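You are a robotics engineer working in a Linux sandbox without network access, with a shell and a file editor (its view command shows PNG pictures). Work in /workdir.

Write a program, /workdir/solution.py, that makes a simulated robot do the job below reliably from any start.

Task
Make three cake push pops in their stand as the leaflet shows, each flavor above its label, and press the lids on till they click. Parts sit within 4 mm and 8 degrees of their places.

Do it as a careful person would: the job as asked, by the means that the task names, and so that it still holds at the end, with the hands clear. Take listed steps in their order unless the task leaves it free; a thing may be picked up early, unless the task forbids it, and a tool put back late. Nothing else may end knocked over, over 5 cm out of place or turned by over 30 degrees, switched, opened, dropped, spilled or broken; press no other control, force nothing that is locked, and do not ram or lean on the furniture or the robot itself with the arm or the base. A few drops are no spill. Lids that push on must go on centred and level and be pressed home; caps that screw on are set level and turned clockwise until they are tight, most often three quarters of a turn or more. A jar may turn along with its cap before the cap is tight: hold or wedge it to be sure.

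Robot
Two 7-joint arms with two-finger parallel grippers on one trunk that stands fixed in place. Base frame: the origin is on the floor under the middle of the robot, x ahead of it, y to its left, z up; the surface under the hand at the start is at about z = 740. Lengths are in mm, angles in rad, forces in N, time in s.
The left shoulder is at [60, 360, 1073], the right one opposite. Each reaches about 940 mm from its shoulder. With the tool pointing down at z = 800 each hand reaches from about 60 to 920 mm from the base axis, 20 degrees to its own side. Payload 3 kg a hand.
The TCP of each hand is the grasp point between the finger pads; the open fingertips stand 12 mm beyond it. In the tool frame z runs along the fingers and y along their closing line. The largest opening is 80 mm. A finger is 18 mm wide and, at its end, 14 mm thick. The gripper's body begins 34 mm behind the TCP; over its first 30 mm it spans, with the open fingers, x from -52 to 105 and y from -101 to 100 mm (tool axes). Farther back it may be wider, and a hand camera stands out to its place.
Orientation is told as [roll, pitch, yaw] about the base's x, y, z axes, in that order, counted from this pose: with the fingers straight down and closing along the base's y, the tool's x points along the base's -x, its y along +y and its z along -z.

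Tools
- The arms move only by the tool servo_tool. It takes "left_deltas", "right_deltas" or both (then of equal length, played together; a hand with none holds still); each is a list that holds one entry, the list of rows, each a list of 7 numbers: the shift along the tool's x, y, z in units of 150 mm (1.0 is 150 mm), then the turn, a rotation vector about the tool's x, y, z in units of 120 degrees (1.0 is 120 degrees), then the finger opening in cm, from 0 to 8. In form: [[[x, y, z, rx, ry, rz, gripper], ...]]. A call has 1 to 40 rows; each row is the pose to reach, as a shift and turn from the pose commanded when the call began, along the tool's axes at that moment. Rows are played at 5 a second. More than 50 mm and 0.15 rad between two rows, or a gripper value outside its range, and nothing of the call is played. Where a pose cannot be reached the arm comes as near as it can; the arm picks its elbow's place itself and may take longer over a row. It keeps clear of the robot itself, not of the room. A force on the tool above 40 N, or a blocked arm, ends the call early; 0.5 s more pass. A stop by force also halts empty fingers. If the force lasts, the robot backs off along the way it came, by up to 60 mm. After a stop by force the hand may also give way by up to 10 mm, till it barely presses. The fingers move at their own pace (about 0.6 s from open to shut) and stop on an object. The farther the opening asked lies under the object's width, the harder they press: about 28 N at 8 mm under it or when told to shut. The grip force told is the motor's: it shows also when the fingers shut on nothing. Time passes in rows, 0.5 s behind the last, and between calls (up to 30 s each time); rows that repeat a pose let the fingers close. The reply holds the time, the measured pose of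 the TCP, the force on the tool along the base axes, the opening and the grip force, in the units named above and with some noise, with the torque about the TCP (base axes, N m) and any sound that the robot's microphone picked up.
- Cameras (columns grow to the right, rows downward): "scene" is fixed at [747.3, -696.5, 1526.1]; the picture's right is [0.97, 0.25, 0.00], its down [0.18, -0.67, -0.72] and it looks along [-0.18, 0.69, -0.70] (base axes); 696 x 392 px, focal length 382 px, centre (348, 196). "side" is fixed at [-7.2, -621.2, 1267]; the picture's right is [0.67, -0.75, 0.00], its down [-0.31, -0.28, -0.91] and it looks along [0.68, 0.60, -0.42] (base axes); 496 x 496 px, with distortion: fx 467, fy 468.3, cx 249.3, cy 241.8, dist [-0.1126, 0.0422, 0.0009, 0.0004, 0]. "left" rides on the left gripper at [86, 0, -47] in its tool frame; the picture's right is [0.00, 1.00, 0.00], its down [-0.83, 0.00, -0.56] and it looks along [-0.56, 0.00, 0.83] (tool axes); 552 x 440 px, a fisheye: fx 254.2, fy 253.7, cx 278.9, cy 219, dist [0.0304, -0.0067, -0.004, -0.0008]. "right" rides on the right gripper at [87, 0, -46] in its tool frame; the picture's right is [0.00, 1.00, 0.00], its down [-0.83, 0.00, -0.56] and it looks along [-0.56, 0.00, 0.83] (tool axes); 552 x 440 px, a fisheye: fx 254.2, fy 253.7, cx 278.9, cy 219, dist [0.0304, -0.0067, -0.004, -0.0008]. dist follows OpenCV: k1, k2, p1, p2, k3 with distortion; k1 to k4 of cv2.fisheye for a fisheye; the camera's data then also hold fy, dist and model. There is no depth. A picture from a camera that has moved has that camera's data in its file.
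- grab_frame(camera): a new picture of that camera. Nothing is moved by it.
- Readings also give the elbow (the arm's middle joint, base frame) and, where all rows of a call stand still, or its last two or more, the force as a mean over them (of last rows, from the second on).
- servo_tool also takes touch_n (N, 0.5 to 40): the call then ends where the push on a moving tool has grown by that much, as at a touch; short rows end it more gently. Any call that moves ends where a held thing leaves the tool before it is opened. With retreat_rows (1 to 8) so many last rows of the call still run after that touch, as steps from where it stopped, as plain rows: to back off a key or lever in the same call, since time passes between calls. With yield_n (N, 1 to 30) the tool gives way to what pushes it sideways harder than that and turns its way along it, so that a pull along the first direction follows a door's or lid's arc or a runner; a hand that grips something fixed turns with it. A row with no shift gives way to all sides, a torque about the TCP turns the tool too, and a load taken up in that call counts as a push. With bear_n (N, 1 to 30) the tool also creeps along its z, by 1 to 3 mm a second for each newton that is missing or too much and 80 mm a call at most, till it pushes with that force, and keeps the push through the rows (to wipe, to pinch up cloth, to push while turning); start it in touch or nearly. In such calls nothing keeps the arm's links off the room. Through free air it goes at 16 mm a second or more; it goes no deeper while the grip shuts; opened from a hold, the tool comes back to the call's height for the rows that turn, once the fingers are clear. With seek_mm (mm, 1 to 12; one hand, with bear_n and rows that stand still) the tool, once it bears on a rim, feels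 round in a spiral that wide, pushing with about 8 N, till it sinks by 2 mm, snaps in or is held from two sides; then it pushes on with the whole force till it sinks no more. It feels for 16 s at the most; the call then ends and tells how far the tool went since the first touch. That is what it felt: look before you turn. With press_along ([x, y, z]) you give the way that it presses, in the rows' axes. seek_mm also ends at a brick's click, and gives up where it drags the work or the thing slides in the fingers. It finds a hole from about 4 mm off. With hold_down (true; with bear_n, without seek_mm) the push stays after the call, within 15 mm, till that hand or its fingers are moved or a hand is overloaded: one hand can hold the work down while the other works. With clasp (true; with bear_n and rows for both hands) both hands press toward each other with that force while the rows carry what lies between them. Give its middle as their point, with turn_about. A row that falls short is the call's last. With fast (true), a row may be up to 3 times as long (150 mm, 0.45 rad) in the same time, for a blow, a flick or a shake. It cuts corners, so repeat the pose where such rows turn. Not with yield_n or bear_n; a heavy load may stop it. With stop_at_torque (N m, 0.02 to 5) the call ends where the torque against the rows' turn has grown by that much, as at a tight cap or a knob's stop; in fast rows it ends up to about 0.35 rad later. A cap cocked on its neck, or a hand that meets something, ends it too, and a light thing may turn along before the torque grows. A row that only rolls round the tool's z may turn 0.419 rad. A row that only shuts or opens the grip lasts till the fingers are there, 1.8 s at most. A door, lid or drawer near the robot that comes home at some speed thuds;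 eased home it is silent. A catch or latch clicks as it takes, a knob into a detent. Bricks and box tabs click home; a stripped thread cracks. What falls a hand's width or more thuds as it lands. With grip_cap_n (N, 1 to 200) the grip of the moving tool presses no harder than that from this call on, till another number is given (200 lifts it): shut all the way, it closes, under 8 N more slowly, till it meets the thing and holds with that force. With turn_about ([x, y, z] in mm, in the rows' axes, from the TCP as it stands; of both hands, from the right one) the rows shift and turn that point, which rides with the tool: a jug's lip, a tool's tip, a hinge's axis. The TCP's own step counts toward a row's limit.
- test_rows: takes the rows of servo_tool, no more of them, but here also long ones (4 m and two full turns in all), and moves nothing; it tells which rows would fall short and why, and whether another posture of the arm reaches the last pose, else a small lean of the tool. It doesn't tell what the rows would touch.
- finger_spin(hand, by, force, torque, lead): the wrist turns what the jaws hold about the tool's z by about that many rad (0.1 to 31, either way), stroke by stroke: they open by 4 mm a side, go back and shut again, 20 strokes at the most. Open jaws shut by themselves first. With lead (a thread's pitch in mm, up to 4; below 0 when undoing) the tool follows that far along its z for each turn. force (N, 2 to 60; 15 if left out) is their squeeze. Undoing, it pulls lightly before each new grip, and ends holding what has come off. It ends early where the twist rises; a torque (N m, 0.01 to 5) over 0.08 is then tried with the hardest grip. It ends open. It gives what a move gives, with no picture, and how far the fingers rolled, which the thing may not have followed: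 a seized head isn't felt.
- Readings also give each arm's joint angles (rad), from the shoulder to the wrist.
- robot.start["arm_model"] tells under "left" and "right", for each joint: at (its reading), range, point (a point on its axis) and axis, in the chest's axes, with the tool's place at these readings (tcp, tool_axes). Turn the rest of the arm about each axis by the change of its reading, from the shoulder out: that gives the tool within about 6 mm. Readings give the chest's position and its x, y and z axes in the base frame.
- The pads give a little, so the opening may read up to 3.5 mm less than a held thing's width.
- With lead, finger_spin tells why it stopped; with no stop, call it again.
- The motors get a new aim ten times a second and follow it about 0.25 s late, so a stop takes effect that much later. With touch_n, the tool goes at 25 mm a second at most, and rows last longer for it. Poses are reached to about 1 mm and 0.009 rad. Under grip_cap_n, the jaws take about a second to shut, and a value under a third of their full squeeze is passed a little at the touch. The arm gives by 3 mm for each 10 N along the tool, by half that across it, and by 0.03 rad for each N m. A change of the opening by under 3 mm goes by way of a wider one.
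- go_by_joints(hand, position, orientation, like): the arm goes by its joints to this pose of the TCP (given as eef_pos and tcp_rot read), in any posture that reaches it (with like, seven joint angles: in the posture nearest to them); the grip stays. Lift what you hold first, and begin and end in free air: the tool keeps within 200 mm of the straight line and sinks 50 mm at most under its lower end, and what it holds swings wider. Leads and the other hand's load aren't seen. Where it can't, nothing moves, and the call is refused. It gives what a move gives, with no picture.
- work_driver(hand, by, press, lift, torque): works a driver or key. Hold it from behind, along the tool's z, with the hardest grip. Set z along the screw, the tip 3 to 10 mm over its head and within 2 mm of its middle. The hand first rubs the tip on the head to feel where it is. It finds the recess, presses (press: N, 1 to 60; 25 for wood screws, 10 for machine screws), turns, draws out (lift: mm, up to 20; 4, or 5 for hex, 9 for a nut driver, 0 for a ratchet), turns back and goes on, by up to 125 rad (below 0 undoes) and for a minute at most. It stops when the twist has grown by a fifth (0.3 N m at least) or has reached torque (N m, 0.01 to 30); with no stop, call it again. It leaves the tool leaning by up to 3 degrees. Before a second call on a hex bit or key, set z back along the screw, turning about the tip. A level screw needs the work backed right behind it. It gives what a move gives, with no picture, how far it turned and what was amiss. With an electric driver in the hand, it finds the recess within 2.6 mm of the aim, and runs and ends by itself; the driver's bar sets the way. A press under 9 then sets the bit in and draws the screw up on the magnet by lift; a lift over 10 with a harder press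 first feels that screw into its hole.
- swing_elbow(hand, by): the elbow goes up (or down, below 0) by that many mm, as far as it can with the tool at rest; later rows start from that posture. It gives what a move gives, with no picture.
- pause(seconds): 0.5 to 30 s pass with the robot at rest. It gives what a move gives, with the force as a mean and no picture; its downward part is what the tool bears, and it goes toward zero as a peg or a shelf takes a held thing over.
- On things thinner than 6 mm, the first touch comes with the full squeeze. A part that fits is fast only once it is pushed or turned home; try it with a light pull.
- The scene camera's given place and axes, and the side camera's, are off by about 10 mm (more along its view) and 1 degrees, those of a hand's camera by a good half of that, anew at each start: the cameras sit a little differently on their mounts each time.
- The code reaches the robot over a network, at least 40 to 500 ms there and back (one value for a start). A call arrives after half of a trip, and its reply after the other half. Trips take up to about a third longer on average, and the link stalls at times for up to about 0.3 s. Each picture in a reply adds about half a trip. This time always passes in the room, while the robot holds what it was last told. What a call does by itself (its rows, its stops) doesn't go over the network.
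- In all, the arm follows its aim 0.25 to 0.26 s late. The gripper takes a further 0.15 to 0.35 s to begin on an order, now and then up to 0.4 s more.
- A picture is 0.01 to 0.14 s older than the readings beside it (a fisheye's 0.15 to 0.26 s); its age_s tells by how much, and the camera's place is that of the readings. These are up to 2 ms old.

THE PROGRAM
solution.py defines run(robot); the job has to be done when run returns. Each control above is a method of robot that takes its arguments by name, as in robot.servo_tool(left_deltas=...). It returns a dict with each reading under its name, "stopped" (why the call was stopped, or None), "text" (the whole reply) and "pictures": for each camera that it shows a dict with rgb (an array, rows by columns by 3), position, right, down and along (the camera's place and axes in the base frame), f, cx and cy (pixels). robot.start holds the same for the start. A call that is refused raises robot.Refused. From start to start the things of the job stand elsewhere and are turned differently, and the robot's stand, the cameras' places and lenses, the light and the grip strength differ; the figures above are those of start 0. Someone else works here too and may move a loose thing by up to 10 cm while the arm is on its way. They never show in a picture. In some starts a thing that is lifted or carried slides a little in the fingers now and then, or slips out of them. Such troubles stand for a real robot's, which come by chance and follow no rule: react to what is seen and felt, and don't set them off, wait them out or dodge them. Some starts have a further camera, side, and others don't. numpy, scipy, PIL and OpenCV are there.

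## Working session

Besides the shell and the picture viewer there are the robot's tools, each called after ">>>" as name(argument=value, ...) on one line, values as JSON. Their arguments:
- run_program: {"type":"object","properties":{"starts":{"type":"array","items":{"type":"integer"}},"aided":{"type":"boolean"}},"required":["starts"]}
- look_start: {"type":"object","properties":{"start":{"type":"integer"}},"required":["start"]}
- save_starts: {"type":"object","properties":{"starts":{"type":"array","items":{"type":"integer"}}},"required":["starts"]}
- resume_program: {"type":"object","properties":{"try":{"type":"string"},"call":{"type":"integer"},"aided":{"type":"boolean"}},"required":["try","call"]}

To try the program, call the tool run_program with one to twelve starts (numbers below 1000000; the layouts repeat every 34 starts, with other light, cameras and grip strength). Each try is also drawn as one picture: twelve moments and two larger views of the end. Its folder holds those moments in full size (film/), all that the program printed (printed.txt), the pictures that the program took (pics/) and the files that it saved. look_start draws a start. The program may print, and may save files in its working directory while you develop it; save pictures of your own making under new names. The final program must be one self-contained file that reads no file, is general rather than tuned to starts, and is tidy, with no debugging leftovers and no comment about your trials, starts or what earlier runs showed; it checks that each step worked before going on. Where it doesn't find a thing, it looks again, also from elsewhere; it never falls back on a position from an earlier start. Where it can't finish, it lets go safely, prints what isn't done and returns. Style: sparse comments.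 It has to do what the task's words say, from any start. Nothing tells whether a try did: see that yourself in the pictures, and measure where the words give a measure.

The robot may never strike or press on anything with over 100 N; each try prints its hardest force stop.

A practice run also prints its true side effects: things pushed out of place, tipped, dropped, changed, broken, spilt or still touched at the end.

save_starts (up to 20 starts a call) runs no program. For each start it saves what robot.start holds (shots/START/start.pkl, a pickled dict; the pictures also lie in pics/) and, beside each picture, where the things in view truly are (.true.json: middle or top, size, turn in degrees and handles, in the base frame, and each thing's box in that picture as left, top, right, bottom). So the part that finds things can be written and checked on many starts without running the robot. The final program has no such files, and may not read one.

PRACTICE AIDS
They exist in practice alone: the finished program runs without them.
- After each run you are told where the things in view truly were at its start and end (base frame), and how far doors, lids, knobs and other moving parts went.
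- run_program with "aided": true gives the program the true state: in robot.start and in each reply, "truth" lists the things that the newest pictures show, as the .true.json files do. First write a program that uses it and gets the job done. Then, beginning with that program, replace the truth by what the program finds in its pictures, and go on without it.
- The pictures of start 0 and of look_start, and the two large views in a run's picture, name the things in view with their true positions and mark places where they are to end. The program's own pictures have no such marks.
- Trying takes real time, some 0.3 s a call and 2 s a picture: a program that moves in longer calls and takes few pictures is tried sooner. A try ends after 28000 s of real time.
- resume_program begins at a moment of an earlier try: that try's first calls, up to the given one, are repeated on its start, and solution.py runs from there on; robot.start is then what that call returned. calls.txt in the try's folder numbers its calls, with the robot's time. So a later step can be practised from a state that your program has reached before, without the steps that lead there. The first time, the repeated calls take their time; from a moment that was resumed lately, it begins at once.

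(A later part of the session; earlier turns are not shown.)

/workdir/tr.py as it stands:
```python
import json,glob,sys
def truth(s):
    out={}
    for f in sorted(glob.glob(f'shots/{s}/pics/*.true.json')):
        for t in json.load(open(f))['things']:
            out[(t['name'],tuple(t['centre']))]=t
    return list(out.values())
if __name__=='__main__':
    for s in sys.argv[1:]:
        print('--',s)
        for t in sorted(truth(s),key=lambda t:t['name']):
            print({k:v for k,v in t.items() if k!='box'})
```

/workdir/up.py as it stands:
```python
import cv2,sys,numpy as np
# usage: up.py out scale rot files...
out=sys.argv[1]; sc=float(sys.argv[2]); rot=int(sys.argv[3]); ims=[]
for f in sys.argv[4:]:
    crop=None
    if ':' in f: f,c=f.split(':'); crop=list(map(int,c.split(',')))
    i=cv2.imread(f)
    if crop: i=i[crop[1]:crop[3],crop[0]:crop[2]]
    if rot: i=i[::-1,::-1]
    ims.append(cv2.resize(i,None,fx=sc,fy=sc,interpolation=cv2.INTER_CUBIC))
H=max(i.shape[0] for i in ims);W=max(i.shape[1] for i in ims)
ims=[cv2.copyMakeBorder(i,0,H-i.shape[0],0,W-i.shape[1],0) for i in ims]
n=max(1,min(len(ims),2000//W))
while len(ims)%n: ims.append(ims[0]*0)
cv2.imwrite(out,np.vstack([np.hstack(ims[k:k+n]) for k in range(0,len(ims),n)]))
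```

View /workdir/v/a.png

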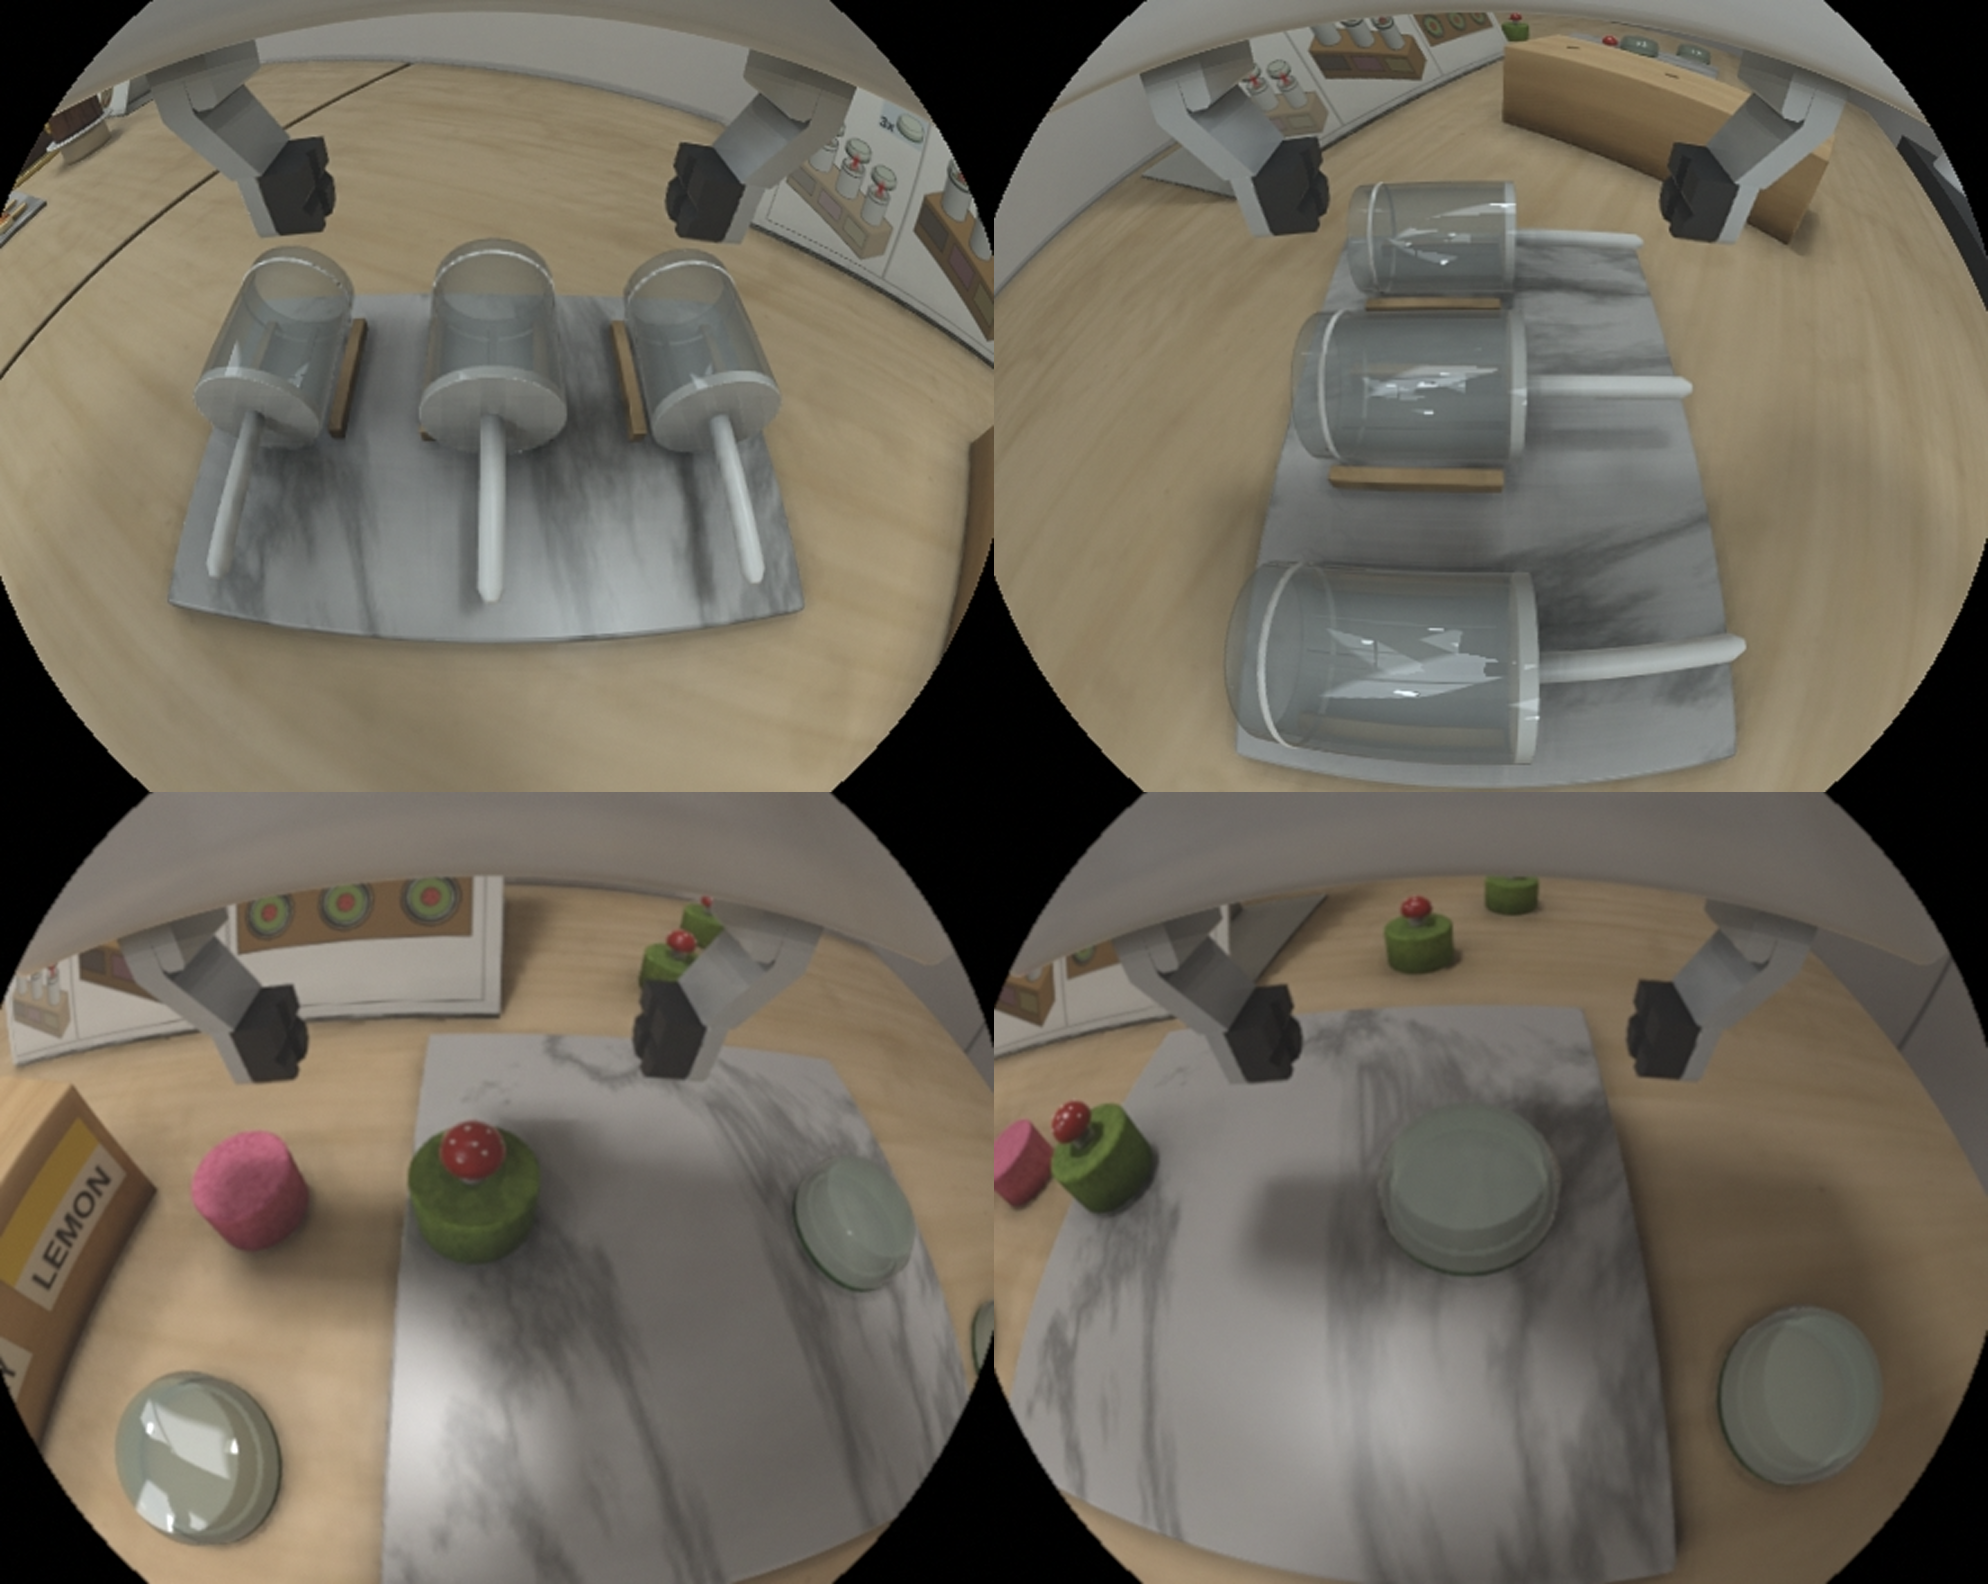

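View /workdir/v/b.png

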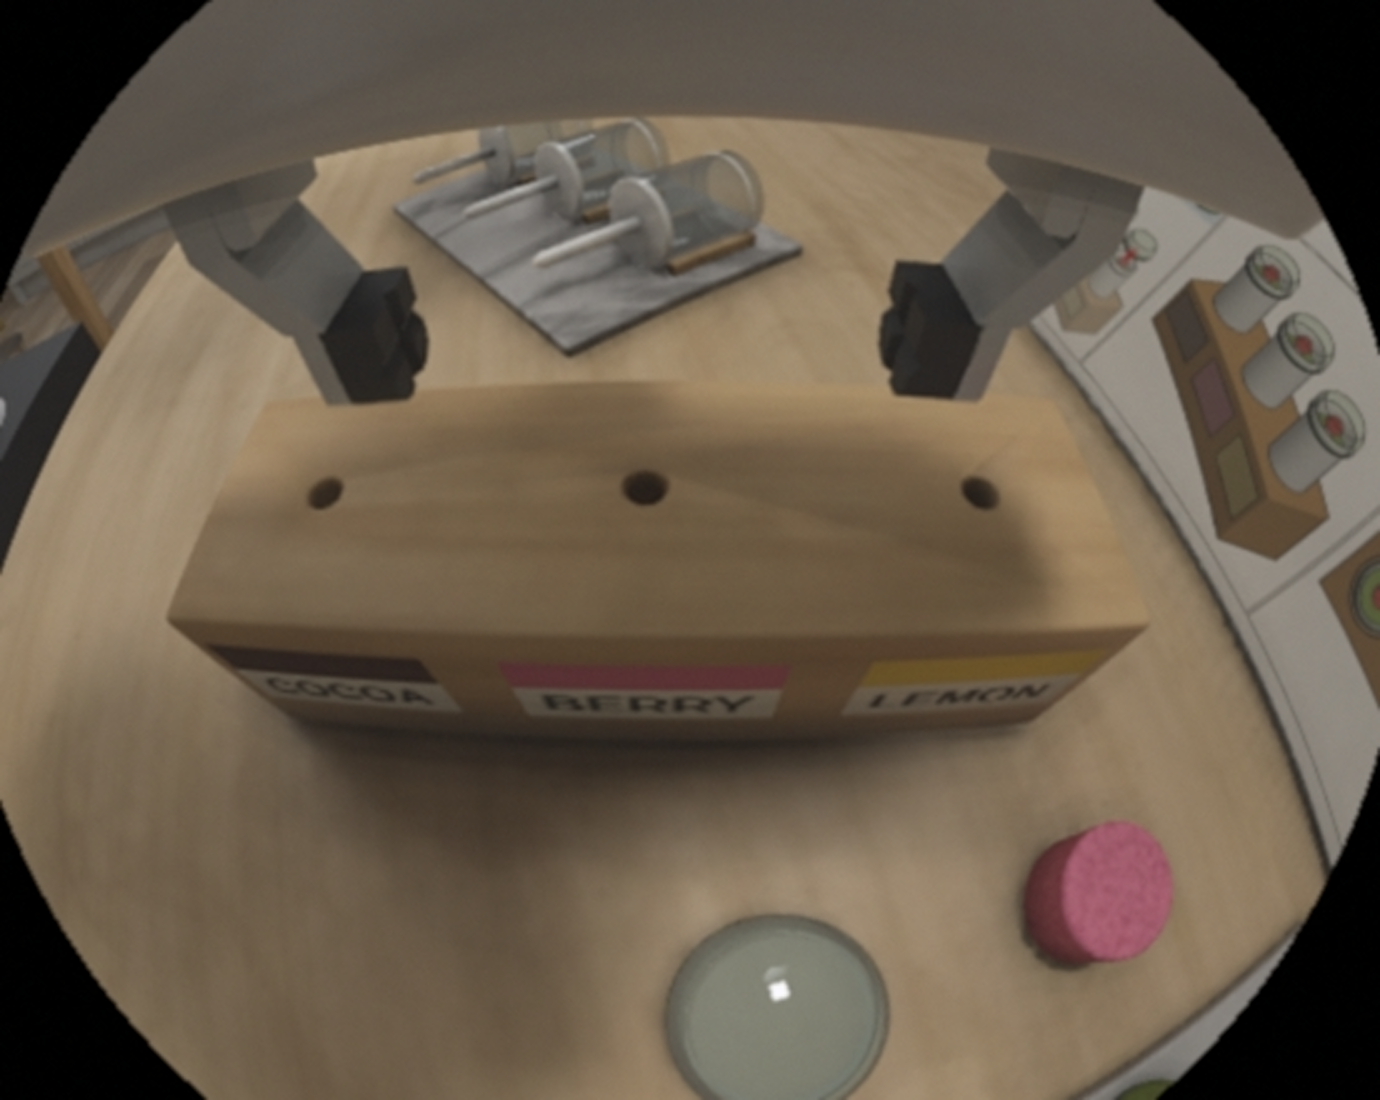

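```bash
cd /workdir; cat > cam0.py <<'E'
import numpy as np, cv2, json
def load(f):
    c=json.load(open(f.replace('.png','.json'))); c['rgb']=cv2.imread(f)[:,:,::-1].copy(); return c
def proj(c,P):
    R=np.array([c['right'],c['down'],c['along']]); Q=(np.asarray(P,float)-c['position'])@R.T
    r=np.hypot(Q[...,0],Q[...,1])+1e-9; t=np.arctan2(r,Q[...,2]); k=c['dist']; t2=t*t
    d=t*(1+t2*(k[0]+t2*(k[1]+t2*(k[2]+t2*k[3]))))/r
    return np.stack([c['cx']+c['f']*d*Q[...,0],c['cy']+c['fy']*d*Q[...,1]],-1)
def ortho(c,o,yaw,w,h,s):
    a=np.radians(yaw); e=np.array([np.cos(a),np.sin(a),0]); f=np.array([np.sin(a),-np.cos(a),0])
    u,v=np.meshgrid(np.arange(-w,w,1/s),np.arange(-h,h,1/s))
    p=proj(c,np.array(o)+u[...,None]*e+v[...,None]*f).astype(np.float32)
    im=cv2.remap(c['rgb'],p[...,0],p[...,1],cv2.INTER_CUBIC)[:,:,::-1].copy()
    for x in range(-w//10*10,w,10): cv2.line(im,(int((x+w)*s),0),(int((x+w)*s),20 if x else 2*h*s),(0,0,255),1)
    for y in range(-h//10*10,h,10): cv2.line(im,(0,int((y+h)*s)),(20 if y else 2*w*s,int((y+h)*s)),(0,0,255),1)
    return im
E
python3 - <<'E'
from cam0 import *
P='runs/004_start0/pics/'
a=ortho(load(P+'013_left.png'),[547,486,773],26,100,40,7)
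b=ortho(load(P+'025_right.png'),[583,126,810],-13,140,50,5)
cv2.imwrite('v/a.png',np.vstack([a,b]))
E
```

```text
(no output)
```

View /workdir/v/a.png

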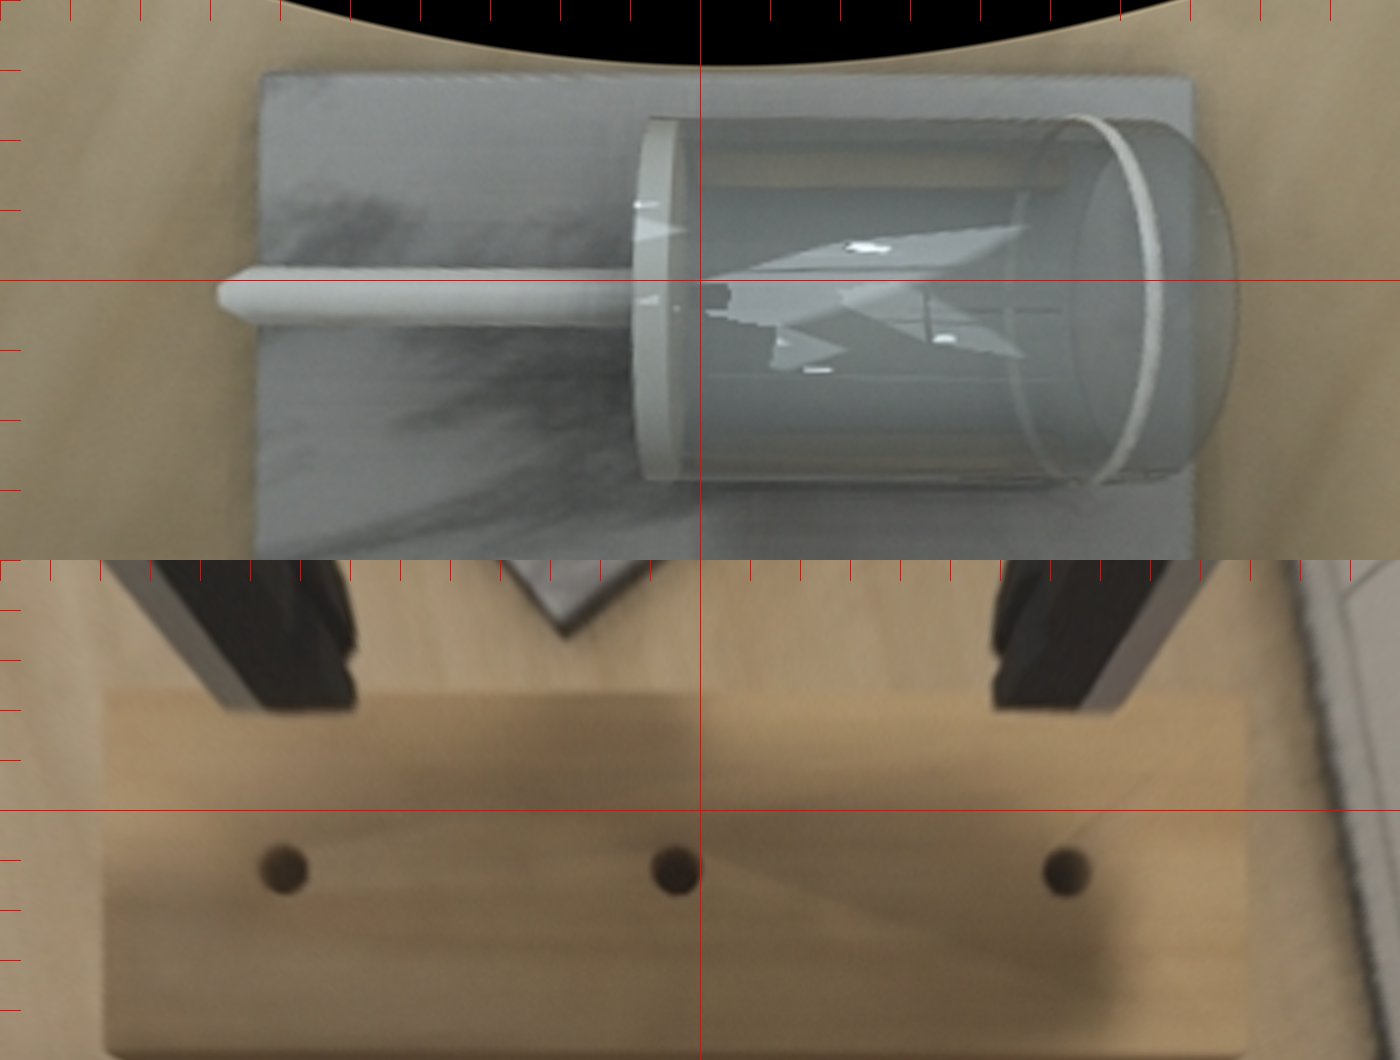

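```bash
cd /workdir; python3 - <<'E'
from tr import truth
import numpy as np
for s in range(34):
    T=truth(s)
    st=[t for t in T if 'stand' in t['name']][0]; c=np.array(st['centre'][:2]); a=np.radians(st['yaw']); e=np.array([np.cos(a),np.sin(a)]); n=np.array([-e[1],e[0]])
    D=[]
    for t in T:
        if t['name']=='push pop tube':
            b=np.radians(t['yaw']+90); g=np.array(t['centre'][:2])+47*np.array([np.cos(b),np.sin(b)])
            D.append(int(np.linalg.norm(g-[60,360])))
    P=[t for t in T if 'round' in t['name'] or 'lid' in t['name']]
    ds=[];dr=[]
    for t in P:
        p=np.array(t['centre'][:2])-c
        ds.append(int(np.hypot(max(0,abs(p@e)-125),max(0,abs(p@n)-40))))
        dr.append(int(min(np.linalg.norm(np.array(t['centre'][:2])-[60,y]) for y in(360,-360))))
    X=np.array([t['centre'][:2] for t in P]); dd=np.linalg.norm(X[:,None]-X,axis=2)+np.eye(len(X))*999
    print(s,'tubeD',D,'toStand',sorted(ds)[:3],'reach',sorted(dr)[-3:],'mutual',int(dd.min()))
E
python3 up.py v/a.png 4 0 shots/5/pics/000_scene.png:200,0,440,170 shots/1/pics/000_scene.png:300,0,540,170 shots/0/pics/000_side.png:160,20,400,190 shots/18/pics/000_scene.png:190,0,430,170
```

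```text
0 tubeD [603, 571, 549] toStand [61, 81, 147] reach [722, 805, 889] mutual 80
1 tubeD [708, 704, 711] toStand [68, 88, 90] reach [756, 772, 829] mutual 92
2 tubeD [626, 637, 660] toStand [59, 72, 87] reach [722, 739, 798] mutual 90
3 tubeD [585, 585, 599] toStand [56, 61, 110] reach [698, 799, 802] mutual 80
4 tubeD [727, 716, 715] toStand [71, 85, 140] reach [772, 790, 872] mutual 95
5 tubeD [751, 732, 721] toStand [59, 72, 152] reach [706, 820, 865] mutual 91
6 tubeD [575, 575, 587] toStand [119, 138, 158] reach [795, 825, 842] mutual 83
7 tubeD [595, 606, 629] toStand [60, 61, 83] reach [727, 757, 761] mutual 84
8 tubeD [674, 668, 672] toStand [44, 69, 72] reach [752, 768, 846] mutual 78
9 tubeD [616, 645, 685] toStand [99, 135, 138] reach [754, 829, 839] mutual 89
10 tubeD [532, 580, 639] toStand [61, 71, 137] reach [749, 769, 884] mutual 94
11 tubeD [689, 650, 620] toStand [87, 105, 128] reach [673, 691, 805] mutual 88
12 tubeD [726, 694, 671] toStand [88, 95, 107] reach [690, 753, 840] mutual 103
13 tubeD [572, 613, 665] toStand [64, 104, 108] reach [646, 743, 799] mutual 102
14 tubeD [577, 632, 696] toStand [85, 109, 156] reach [740, 749, 823] mutual 78
15 tubeD [684, 697, 720] toStand [60, 71, 95] reach [667, 741, 838] mutual 71
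16 tubeD [637, 627, 629] toStand [76, 107, 139] reach [714, 738, 866] mutual 84
17 tubeD [634, 618, 612] toStand [61, 101, 166] reach [703, 799, 804] mutual 66
18 tubeD [599, 571, 552] toStand [97, 106, 146] reach [745, 757, 878] mutual 76
19 tubeD [595, 607, 631] toStand [77, 102, 145] reach [682, 725, 832] mutual 69
20 tubeD [670, 672, 685] toStand [54, 77, 90] reach [749, 753, 758] mutual 77
21 tubeD [549, 583, 630] toStand [55, 65, 74] reach [717, 739, 744] mutual 105
22 tubeD [547, 525, 515] toStand [81, 169, 172] reach [751, 775, 812] mutual 99
23 tubeD [663, 649, 646] toStand [50, 55, 61] reach [710, 770, 886] mutual 96
24 tubeD [658, 604, 553] toStand [68, 93, 209] reach [715, 717, 831] mutual 108
25 tubeD [564, 570, 588] toStand [62, 116, 149] reach [721, 801, 824] mutual 80
26 tubeD [698, 690, 690] toStand [48, 62, 68] reach [759, 814, 837] mutual 81
27 tubeD [600, 582, 574] toStand [60, 63, 174] reach [652, 677, 711] mutual 92
28 tubeD [649, 623, 608] toStand [49, 60, 66] reach [730, 794, 864] mutual 92
29 tubeD [637, 626, 625] toStand [52, 81, 126] reach [747, 756, 837] mutual 84
30 tubeD [661, 644, 637] toStand [79, 188, 201] reach [713, 815, 864] mutual 83
31 tubeD [578, 611, 655] toStand [88, 102, 106] reach [690, 692, 764] mutual 108
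32 tubeD [723, 704, 696] toStand [64, 70, 76] reach [783, 818, 864] mutual 82
33 tubeD [576, 542, 518] toStand [48, 64, 105] reach [684, 721, 816] mutual 123
```

View /workdir/v/a.png

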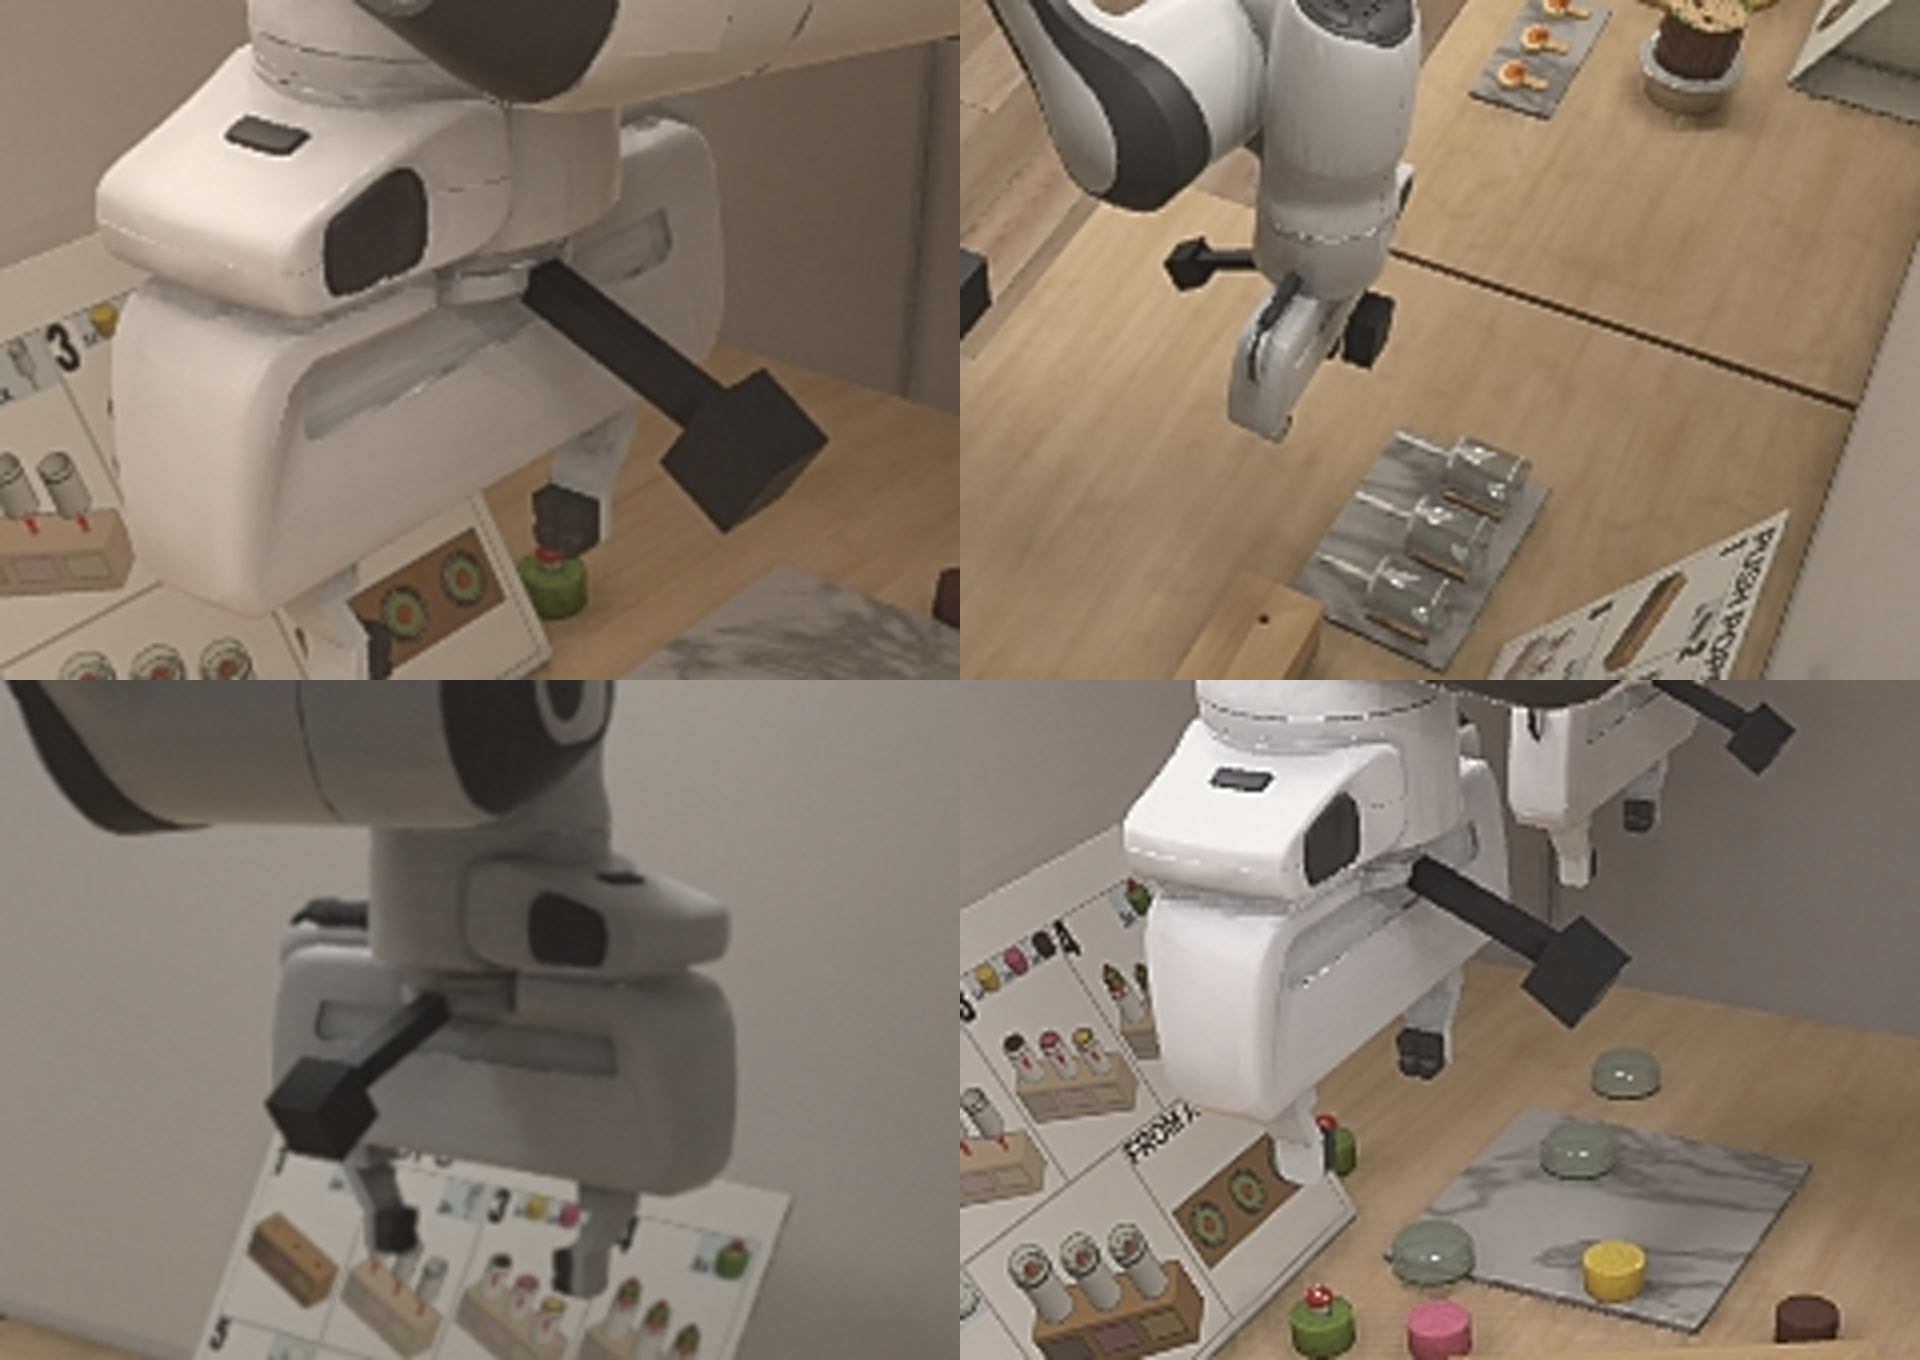

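```bash
cd /workdir; cat > lib1.py <<'E'
import numpy as np, cv2
from scipy.spatial.transform import Rotation as Rot
R0=np.diag([-1.,1,-1]); D=np.radians
def rot(r): return Rot.from_euler('xyz',r).as_matrix()@R0
def P6(p,pitch=0,yaw=0): return np.r_[p,0,D(pitch),D(yaw)]
class Bot:
    def __init__(s,robot):
        s.r=robot; s.last=dict(robot.start); s.grip={h:min(80.,robot.start[h+'_gripper_width']) if robot.start[h+'_gripper_force']<3 else 0 for h in('left','right')}
        s.cmd={h:s.pose(h) for h in('left','right')}
    def pose(s,h): return np.r_[s.last[h+'_eef_pos'],s.last[h+'_tcp_rot']]
    def upd(s,r):
        s.last.update(r); return r
    def rows(s,h,way,step=40,hold=1):
        a=s.cmd[h]; out=[]; cur=a
        for b in way:
            w=Rot.from_matrix(rot(cur[3:]).T@rot(b[3:])).magnitude()
            n=int(max(1,np.ceil(np.linalg.norm((b-cur)[:3])/step),np.ceil(np.linalg.norm((b-cur)[3:])/0.13)))
            out+=[cur+(b-cur)*k/n for k in range(1,n+1)]; cur=b
        return out+[cur]*hold
    def enc(s,h,ps):
        a=s.cmd[h]; Ra=rot(a[3:])
        return [list(Ra.T@(p[:3]-a[:3])/150)+list(Rot.from_matrix(Ra.T@rot(p[3:])).as_rotvec()/D(120))+[s.grip[h]/10] for p in ps]
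    def move(s,h,*way,g=None,step=40,hold=1,**kw):
        if g is not None: s.grip[h]=g
        ps=s.rows(h,way or [s.cmd[h]],step,hold)
        while ps:
            c,ps=ps[:40],ps[40:]
            r=s.upd(s.r.servo_tool(**{h+'_deltas':[s.enc(h,c)]},**kw))
            s.cmd[h]=c[-1]
            if r['stopped']:
                m=s.pose(h); m[5]+=np.round((c[-1][5]-m[5])/2/np.pi)*2*np.pi; s.cmd[h]=m; break
        m=s.pose(h); t=c[-1]
        print('%.0f'%r['time'],h[0],'to',t[:3].round(1),np.degrees(t[3:]).round(),'err',(m-t)[:3].round(1),np.degrees(Rot.from_matrix(rot(m[3:])@rot(t[3:]).T).magnitude()).round(1),'F',r[h+'_force'],'w',r[h+'_gripper_width'],r[h+'_gripper_force'],'q',np.round(r[h+'_joint angles'],1).tolist(),r['stopped'] or '',[l for l in r['text'].split('\n') if 'sound' in l or 'click' in l] or '')
        return r
    def by(s,h,d,**kw): return s.move(h,s.cmd[h]+np.r_[d,0,0,0],**kw)
    def pic(s,c,show=None):
        r=s.r.grab_frame(camera=c)
        T=r.get('truth',[]); T=T['things'] if isinstance(T,dict) else T
        if show: print('   truth',[(t['centre'],t['yaw'],t['tilt']) for t in T if show in t['name']])
        return T
E
cat lib1.py > solution.py; cat >> solution.py <<'E'
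def run(robot):
    b=Bot(robot); L='left'
    b.move('right',P6([450,-400,1050]))
    u=np.array([np.cos(D(26)),np.sin(D(26)),0]); e=np.array([np.cos(D(-13)),np.sin(D(-13)),0])
    S=np.array([583,126,810.]); up=np.array([0,0,1.])
    def insert(c,hole,head):
        g=np.array(c)+47*u
        b.move(L,P6(g+up*150,45,26),P6(g+up*60,45,26),g=70); b.pic(L,'push pop tube')
        b.move(L,P6(g,45,26),step=15)
        b.move(L,g=0,hold=2,grip_cap_n=15); b.pic(L,'push pop tube')
        b.by(L,up*200)
        b.move(L,P6(hole+up*160,-45,head)); b.pic(L,'push pop tube')
        b.move(L,P6(hole+up*119,-45,head)); b.pic(L,'push pop tube');b.pic('side')
        b.move(L,P6(hole+up*62,-45,head),step=5,touch_n=4); b.pic(L,'push pop tube')
        b.move(L,g=60,hold=2); b.pic(L,'push pop tube')
        b.by(L,-rot(b.cmd[L][3:])[:,2]*70+up*20)
    insert([621,335,773],S+85*e,-60)
    insert([585,409,773],S,-60)
    g=np.array([547,486,773])+30*u
    b.move(L,P6(g+up*150,0,26),P6(g,0,26),g=70)
    b.move(L,g=0,hold=2)
    b.move(L,P6(g+up*80,0,26),P6([450,400,850],0,26),P6([450,400,775],0,26))
    b.move(L,P6([450,400,760],0,26),step=3,touch_n=2)
    b.move(L,g=60,hold=2); b.pic(L,'push pop tube')
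    b.by(L,up*100); T=b.pic(L,'push pop tube')
    robot.pause(seconds=20); T=b.pic(L,'push pop tube')
    t=min([t for t in T if t['name']=='push pop tube'],key=lambda t:t['centre'][2])
    insert(t['centre'],S-85*e,-60)
    b.move(L,P6([450,400,1050]))
E
```

```text
(no output)
```

>>> run_program(starts=[0], aided=true)

```text
start 0: the program ran to its end; ended at 121 s after 60 calls; force stops 0; side effects: none; picture: runs/005_start0/film.png
truly, at the start (base frame, mm): push pop stand middle [583.0, 126.0, 775.0], turned -13.0 degrees; push pop tube middle [621.0, 335.0, 773.0], turned -64.0 degrees; push pop tube middle [585.0, 409.0, 773.0], turned -64.0 degrees; push pop tube middle [547.0, 486.0, 773.0], turned -64.0 degrees; cocoa sponge round middle [496.0, -75.0, 752.0], turned 77.0 degrees; berry sponge round middle [687.0, -2.0, 752.0], turned -84.0 degrees; lemon sponge round middle [480.0, -154.0, 752.0], turned -150.0 degrees; moss sponge round middle [851.0, -208.0, 761.0], turned 16.0 degrees; moss sponge round middle [945.0, -268.0, 761.0], turned -108.0 degrees; moss sponge round middle [680.0, -88.0, 769.0], turned 32.0 degrees; push pop lid middle [595.0, -346.0, 752.0], turned -133.0 degrees; push pop lid middle [588.0, 0.0, 752.0], turned -45.0 degrees; push pop lid middle [669.0, -242.0, 760.0], turned 128.0 degrees; marble tube board middle [589.0, 413.0, 748.0], turned -64.0 degrees; marble sponge board middle [668.0, -180.0, 744.0], turned -90.0 degrees
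truly, at the end (base frame, mm): push pop stand middle [583.0, 126.0, 775.0], turned -13.0 degrees; push pop tube middle [666.0, 106.0, 814.0], turned -146.0 degrees; push pop tube middle [583.0, 125.0, 814.0], turned -145.0 degrees; push pop tube middle [500.0, 144.0, 814.0], turned -165.0 degrees; cocoa sponge round middle [496.0, -75.0, 752.0], turned 77.0 degrees; berry sponge round middle [687.0, -2.0, 752.0], turned -84.0 degrees; lemon sponge round middle [480.0, -154.0, 752.0], turned -150.0 degrees; moss sponge round middle [851.0, -208.0, 761.0], turned 16.0 degrees; moss sponge round middle [945.0, -268.0, 761.0], turned -108.0 degrees; moss sponge round middle [680.0, -88.0, 769.0], turned 32.0 degrees; push pop lid middle [595.0, -346.0, 752.0], turned -133.0 degrees; push pop lid middle [588.0, 0.0, 752.0], turned -45.0 degrees; push pop lid middle [669.0, -242.0, 760.0], turned 128.0 degrees; marble tube board middle [589.0, 413.0, 748.0], turned -64.0 degrees; marble sponge board middle [668.0, -180.0, 744.0], turned -90.0 degrees

70 l to [450.2 399.3 865.7] [ 0.  0. 26.] err [-0.3 -0.4 -0.1] 0.1 F [0.1, 0.1, 0.1] w 60.1 0.2 q [-0.2, -0.0, 0.1, 2.8, 0.0, 0.4, 0.4]  
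   truth [([666.0, 106.0, 814.0], -146.0, 0), ([583.0, 125.0, 814.0], -145.0, 0), ([423.0, 389.0, 764.0], -64.0, 90)]
   truth [([666.0, 106.0, 814.0], -146.0, 0), ([583.0, 125.0, 814.0], -145.0, 0), ([423.0, 389.0, 764.0], -64.0, 90)]
95 l to [465.2 409.6 824. ] [ 0. 45. 26.] err [-0.5  1.2  0.1] 0.1 F [-0.5, 0.0, -0.6] w 69.8 0.1 q [-0.2, 0.5, 0.0, 2.1, 0.2, 1.3, 0.1]  
   truth [([666.0, 106.0, 814.0], -146.0, 0), ([583.0, 125.0, 814.0], -145.0, 0), ([423.0, 389.0, 764.0], -64.0, 90)]
97 l to [465.2 409.6 764. ] [ 0. 45. 26.] err [-0.9  0.8  0.3] 0.1 F [-0.3, 0.0, -0.6] w 69.8 0.1 q [-0.2, 0.6, 0.0, 2.1, 0.2, 1.2, 0.1]  
100 l to [465.2 409.6 764. ] [ 0. 45. 26.] err [-0.8  0.8  0.4] 0.1 F [0.4, -0.2, -0.5] w 48.6 13.5 q [-0.2, 0.6, 0.0, 2.1, 0.2, 1.2, 0.1]  
   truth [([666.0, 106.0, 814.0], -146.0, 0), ([583.0, 125.0, 814.0], -145.0, 0), ([422.0, 389.0, 764.0], -63.0, 90)]
103 l to [465.2 409.6 964. ] [ 0. 45. 26.] err [0.1 0.8 0.6] 0.1 F [-0.8, 0.9, -0.8] w 48.2 14.1 q [-0.2, 0.2, -0.0, 2.1, 0.2, 1.6, 0.2]  
107 l to [500.2 145.1 970. ] [  0. -45. -60.] err [-0.2  0.8  0.4] 0.3 F [0.5, 0.1, 0.2] w 48.0 14.2 q [0.7, -0.1, -0.2, 2.6, 1.6, 0.4, -2.1]  
   truth [([666.0, 106.0, 814.0], -146.0, 0), ([583.0, 125.0, 814.0], -145.0, 0), ([500.0, 145.0, 923.0], -165.0, 0)]
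109 l to [500.2 145.1 929. ] [  0. -45. -60.] err [-0.1  0.5 -0.7] 0.3 F [0.4, 0.9, -0.4] w 48.0 13.8 q [0.7, 0.0, -0.2, 2.6, 1.8, 0.4, -2.3]  
   truth [([666.0, 106.0, 814.0], -146.0, 0), ([583.0, 125.0, 814.0], -145.0, 0), ([500.0, 145.0, 881.0], -165.0, 0)]
113 l to [500.2 145.1 872. ] [  0. -45. -60.] err [-0.2  0.2  0.3] 0.3 F [-0.2, 0.3, -0.7] w 48.0 14.1 q [0.7, 0.2, -0.2, 2.5, 2.0, 0.5, -2.5]  
   truth [([666.0, 106.0, 814.0], -146.0, 0), ([583.0, 125.0, 814.0], -145.0, 0), ([500.0, 144.0, 825.0], -165.0, 0)]
116 l to [500.2 145.1 872. ] [  0. -45. -60.] err [-0.2  0.2  0.2] 0.3 F [-0.2, 0.2, -0.4] w 60.4 0.0 q [0.7, 0.2, -0.2, 2.5, 2.0, 0.5, -2.5]  
   truth [([666.0, 106.0, 814.0], -146.0, 0), ([583.0, 125.0, 814.0], -145.0, 0), ([500.0, 144.0, 814.0], -165.0, 0)]
118 l to [475.4 188.  941.5] [  0. -45. -60.] err [-0.2 -0.2  0.7] 0.3 F [1.0, 0.1, -0.6] w 60.4 0.0 q [0.6, -0.1, -0.3, 2.7, 1.7, 0.4, -2.2]  
121 l to [ 450.  400. 1050.] [0. 0. 0.] err [-0.8  1.2 -0.2] 0.0 F [0.2, -0.5, 0.1] w 60.4 0.1 q [-0.4, -0.5, 0.2, 2.6, 0.1, 1.0, -0.2]
```

```bash
cd /workdir; head -48 runs/005_start0/printed.txt | cut -c1-190 | grep -v truth; ls runs/005_start0/pics/*.png | tr '\n' ' ' | sed 's#runs/005_start0/pics/##g'; P=runs/005_start0/pics; F=($(ls $P/*.png | grep -v 000_)); python3 up.py v/a.png 1.2 1 ${F[0]} ${F[1]} ${F[2]} ${F[3]} ${F[5]} ${F[10]}
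```

```text
2 r to [ 450. -400. 1050.] [0. 0. 0.] err [-1.3 -0.6 -0.7] 0.1 F [0.1, -0.1, 0.2] w 80.2 0.0 q [0.0, -0.5, -0.1, 2.6, -0.1, 1.0, -0.1]  
5 l to [663.2 355.6 833. ] [ 0. 45. 26.] err [ 0.5  0.4 -0.9] 0.1 F [0.3, 0.3, -1.0] w 69.8 0.1 q [-0.1, 1.0, 0.0, 1.2, 0.2, 1.7, 0.3]  
8 l to [663.2 355.6 773. ] [ 0. 45. 26.] err [ 0.6 -0.3  0.2] 0.1 F [0.1, -0.6, 0.3] w 69.8 0.0 q [-0.1, 1.1, 0.0, 1.1, 0.2, 1.7, 0.3]  
10 l to [663.2 355.6 773. ] [ 0. 45. 26.] err [ 0.5 -0.4  0.2] 0.1 F [-0.2, -0.1, 0.3] w 49.6 13.2 q [-0.1, 1.1, 0.0, 1.1, 0.2, 1.7, 0.3]  
12 l to [663.2 355.6 973. ] [ 0. 45. 26.] err [ 0.3 -0.1  0.2] 0.1 F [0.2, -0.2, -0.4] w 49.6 13.3 q [-0.1, 0.8, 0.0, 1.1, 0.3, 1.9, 0.4]  
17 l to [665.8 106.9 970. ] [  0. -45. -60.] err [ 0.3 -0.2 -0.1] 0.3 F [0.0, 0.1, 0.6] w 49.6 13.1 q [-0.5, 0.5, 1.0, 2.1, 0.8, 0.2, -1.5]  
19 l to [665.8 106.9 929. ] [  0. -45. -60.] err [-0.5 -0.1 -0.2] 0.3 F [-0.2, -0.4, -0.4] w 49.6 13.2 q [-0.5, 0.6, 1.0, 2.1, 0.8, 0.1, -1.6]  
23 l to [665.8 106.9 872. ] [  0. -45. -60.] err [-0.1 -0.6  0.1] 0.2 F [-0.7, -0.8, -0.1] w 49.6 12.7 q [-0.5, 0.8, 1.0, 2.1, 0.7, -0.0, -1.7]  
25 l to [665.8 106.9 872. ] [  0. -45. -60.] err [-0.1 -0.6  0. ] 0.2 F [0.3, -0.9, 0.4] w 59.6 0.0 q [-0.5, 0.8, 1.0, 2.1, 0.7, -0.0, -1.7]  
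27 l to [641.1 149.7 941.5] [  0. -45. -60.] err [ 0.5  0.7 -0.6] 0.2 F [0.6, 0.5, -0.5] w 59.6 0.1 q [-0.7, 0.5, 1.1, 2.2, 0.8, 0.1, -1.7]  
32 l to [627.2 429.6 833. ] [ 0. 45. 26.] err [ 0.9 -0.   0.3] 0.1 F [0.7, -0.1, -0.4] w 69.4 0.0 q [-0.2, 0.9, -0.0, 1.4, 0.2, 1.7, 0.2]  
35 l to [627.2 429.6 773. ] [ 0. 45. 26.] err [-0.6 -0.4  0.1] 0.1 F [-0.3, 0.0, -0.2] w 69.4 0.0 q [-0.2, 1.0, -0.0, 1.3, 0.2, 1.6, 0.2]  
37 l to [627.2 429.6 773. ] [ 0. 45. 26.] err [-0.5 -0.3  0.3] 0.1 F [-0.3, 0.3, 0.4] w 49.4 13.2 q [-0.2, 1.0, -0.0, 1.3, 0.2, 1.6, 0.2]  
40 l to [627.2 429.6 973. ] [ 0. 45. 26.] err [-0.7 -1.7  0.4] 0.1 F [0.4, -0.1, 0.2] w 49.4 13.0 q [-0.2, 0.7, -0.0, 1.3, 0.2, 1.9, 0.2]  
44 l to [583. 126. 970.] [  0. -45. -60.] err [ 0.6 -0.6  0. ] 0.1 F [0.9, 0.7, -0.5] w 49.4 13.1 q [-0.0, 0.1, 0.4, 2.3, 1.5, 0.4, -2.0]  
46 l to [583. 126. 929.] [  0. -45. -60.] err [ 0.7 -0.4  0.1] 0.1 F [0.4, 0.7, -0.5] w 49.4 13.2 q [-0.0, 0.2, 0.4, 2.3, 1.6, 0.4, -2.1]  
50 l to [583. 126. 872.] [  0. -45. -60.] err [0.4 0.  0. ] 0.0 F [-0.8, -0.6, -0.3] w 49.4 13.1 q [-0.0, 0.4, 0.4, 2.2, 1.8, 0.3, -2.4]  
52 l to [583. 126. 872.] [  0. -45. -60.] err [0.4 0.  0. ] 0.0 F [0.3, 0.1, -0.5] w 59.3 0.0 q [-0.0, 0.4, 0.4, 2.2, 1.8, 0.3, -2.4]  
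55 l to [558.3 168.9 941.5] [  0. -45. -60.] err [ 0.1 -0.2  0. ] 0.0 F [0.3, -0.6, 0.0] w 59.3 0.1 q [-0.1, 0.1, 0.4, 2.4, 1.6, 0.5, -2.1]  
59 l to [574.  499.2 773. ] [ 0.  0. 26.] err [-0.2 -0.4  0.6] 0.1 F [0.3, 0.0, 0.6] w 69.8 0.1 q [-0.3, 0.5, 0.0, 2.3, -0.0, 0.4, 0.2]  
62 l to [574.  499.2 773. ] [ 0.  0. 26.] err [-0.3 -0.7  0.7] 0.0 F [-0.4, -0.5, -0.2] w 48.8 13.4 q [-0.3, 0.5, 0.0, 2.3, -0.0, 0.4, 0.2]  
64 l to [450. 400. 775.] [ 0.  0. 26.] err [-0.1 -0.3  0.6] 0.0 F [0.6, 0.3, 0.4] w 48.8 12.9 q [-0.1, 0.3, 0.0, 2.7, -0.1, 0.1, 0.4]  
66 l to [450. 400. 760.] [ 0.  0. 26.] err [ 0.2 -0.7  5.7] 0.0 F [-0.4, -0.5, 0.9] w 48.8 13.4 q [-0.1, 0.3, 0.0, 2.7, -0.1, 0.1, 0.4] stopped in row 5 (left hand): the force on the tool ch
68 l to [450.2 399.3 765.7] [ 0.  0. 26.] err [0. 0. 0.] 0.0 F [0.8, 0.2, 0.6] w 60.1 0.1 q [-0.1, 0.3, 0.0, 2.7, -0.1, 0.1, 0.4]  
70 l to [450.2 399.3 865.7] [ 0.  0. 26.] err [-0.3 -0.4 -0.1] 0.1 F [0.1, 0.1, 0.1] w 60.1 0.2 q [-0.2, -0.0, 0.1, 2.8, 0.0, 0.4, 0.4]  
95 l to [465.2 409.6 824. ] [ 0. 45. 26.] err [-0.5  1.2  0.1] 0.1 F [-0.5, 0.0, -0.6] w 69.8 0.1 q [-0.2, 0.5, 0.0, 2.1, 0.2, 1.3, 0.1]  
97 l to [465.2 409.6 764. ] [ 0. 45. 26.] err [-0.9  0.8  0.3] 0.1 F [-0.3, 0.0, -0.6] w 69.8 0.1 q [-0.2, 0.6, 0.0, 2.1, 0.2, 1.2, 0.1]  
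100 l to [465.2 409.6 764. ] [ 0. 45. 26.] err [-0.8  0.8  0.4] 0.1 F [0.4, -0.2, -0.5] w 48.6 13.5 q [-0.2, 0.6, 0.0, 2.1, 0.2, 1.2, 0.1]  
103 l to [465.2 409.6 964. ] [ 0. 45. 26.] err [0.1 0.8 0.6] 0.1 F [-0.8, 0.9, -0.8] w 48.2 14.1 q [-0.2, 0.2, -0.0, 2.1, 0.2, 1.6, 0.2]  
107 l to [500.2 145.1 970. ] [  0. -45. -60.] err [-0.2  0.8  0.4] 0.3 F [0.5, 0.1, 0.2] w 48.0 14.2 q [0.7, -0.1, -0.2, 2.6, 1.6, 0.4, -2.1]  
000_left.png 000_right.png 000_scene.png 000_side.png 004_left.png 007_left.png 011_left.png 014_left.png 015_side.png 017_left.png 020_left.png 024_left.png 027_left.png 031_left.png 034_left.png 035_side.png 037_left.png 040_left.png 049_left.png 051_left.png 054_left.png 056_left.png 060_left.png 064_left.png 067_left.png 068_side.png 070_left.png 073_left.png 
```

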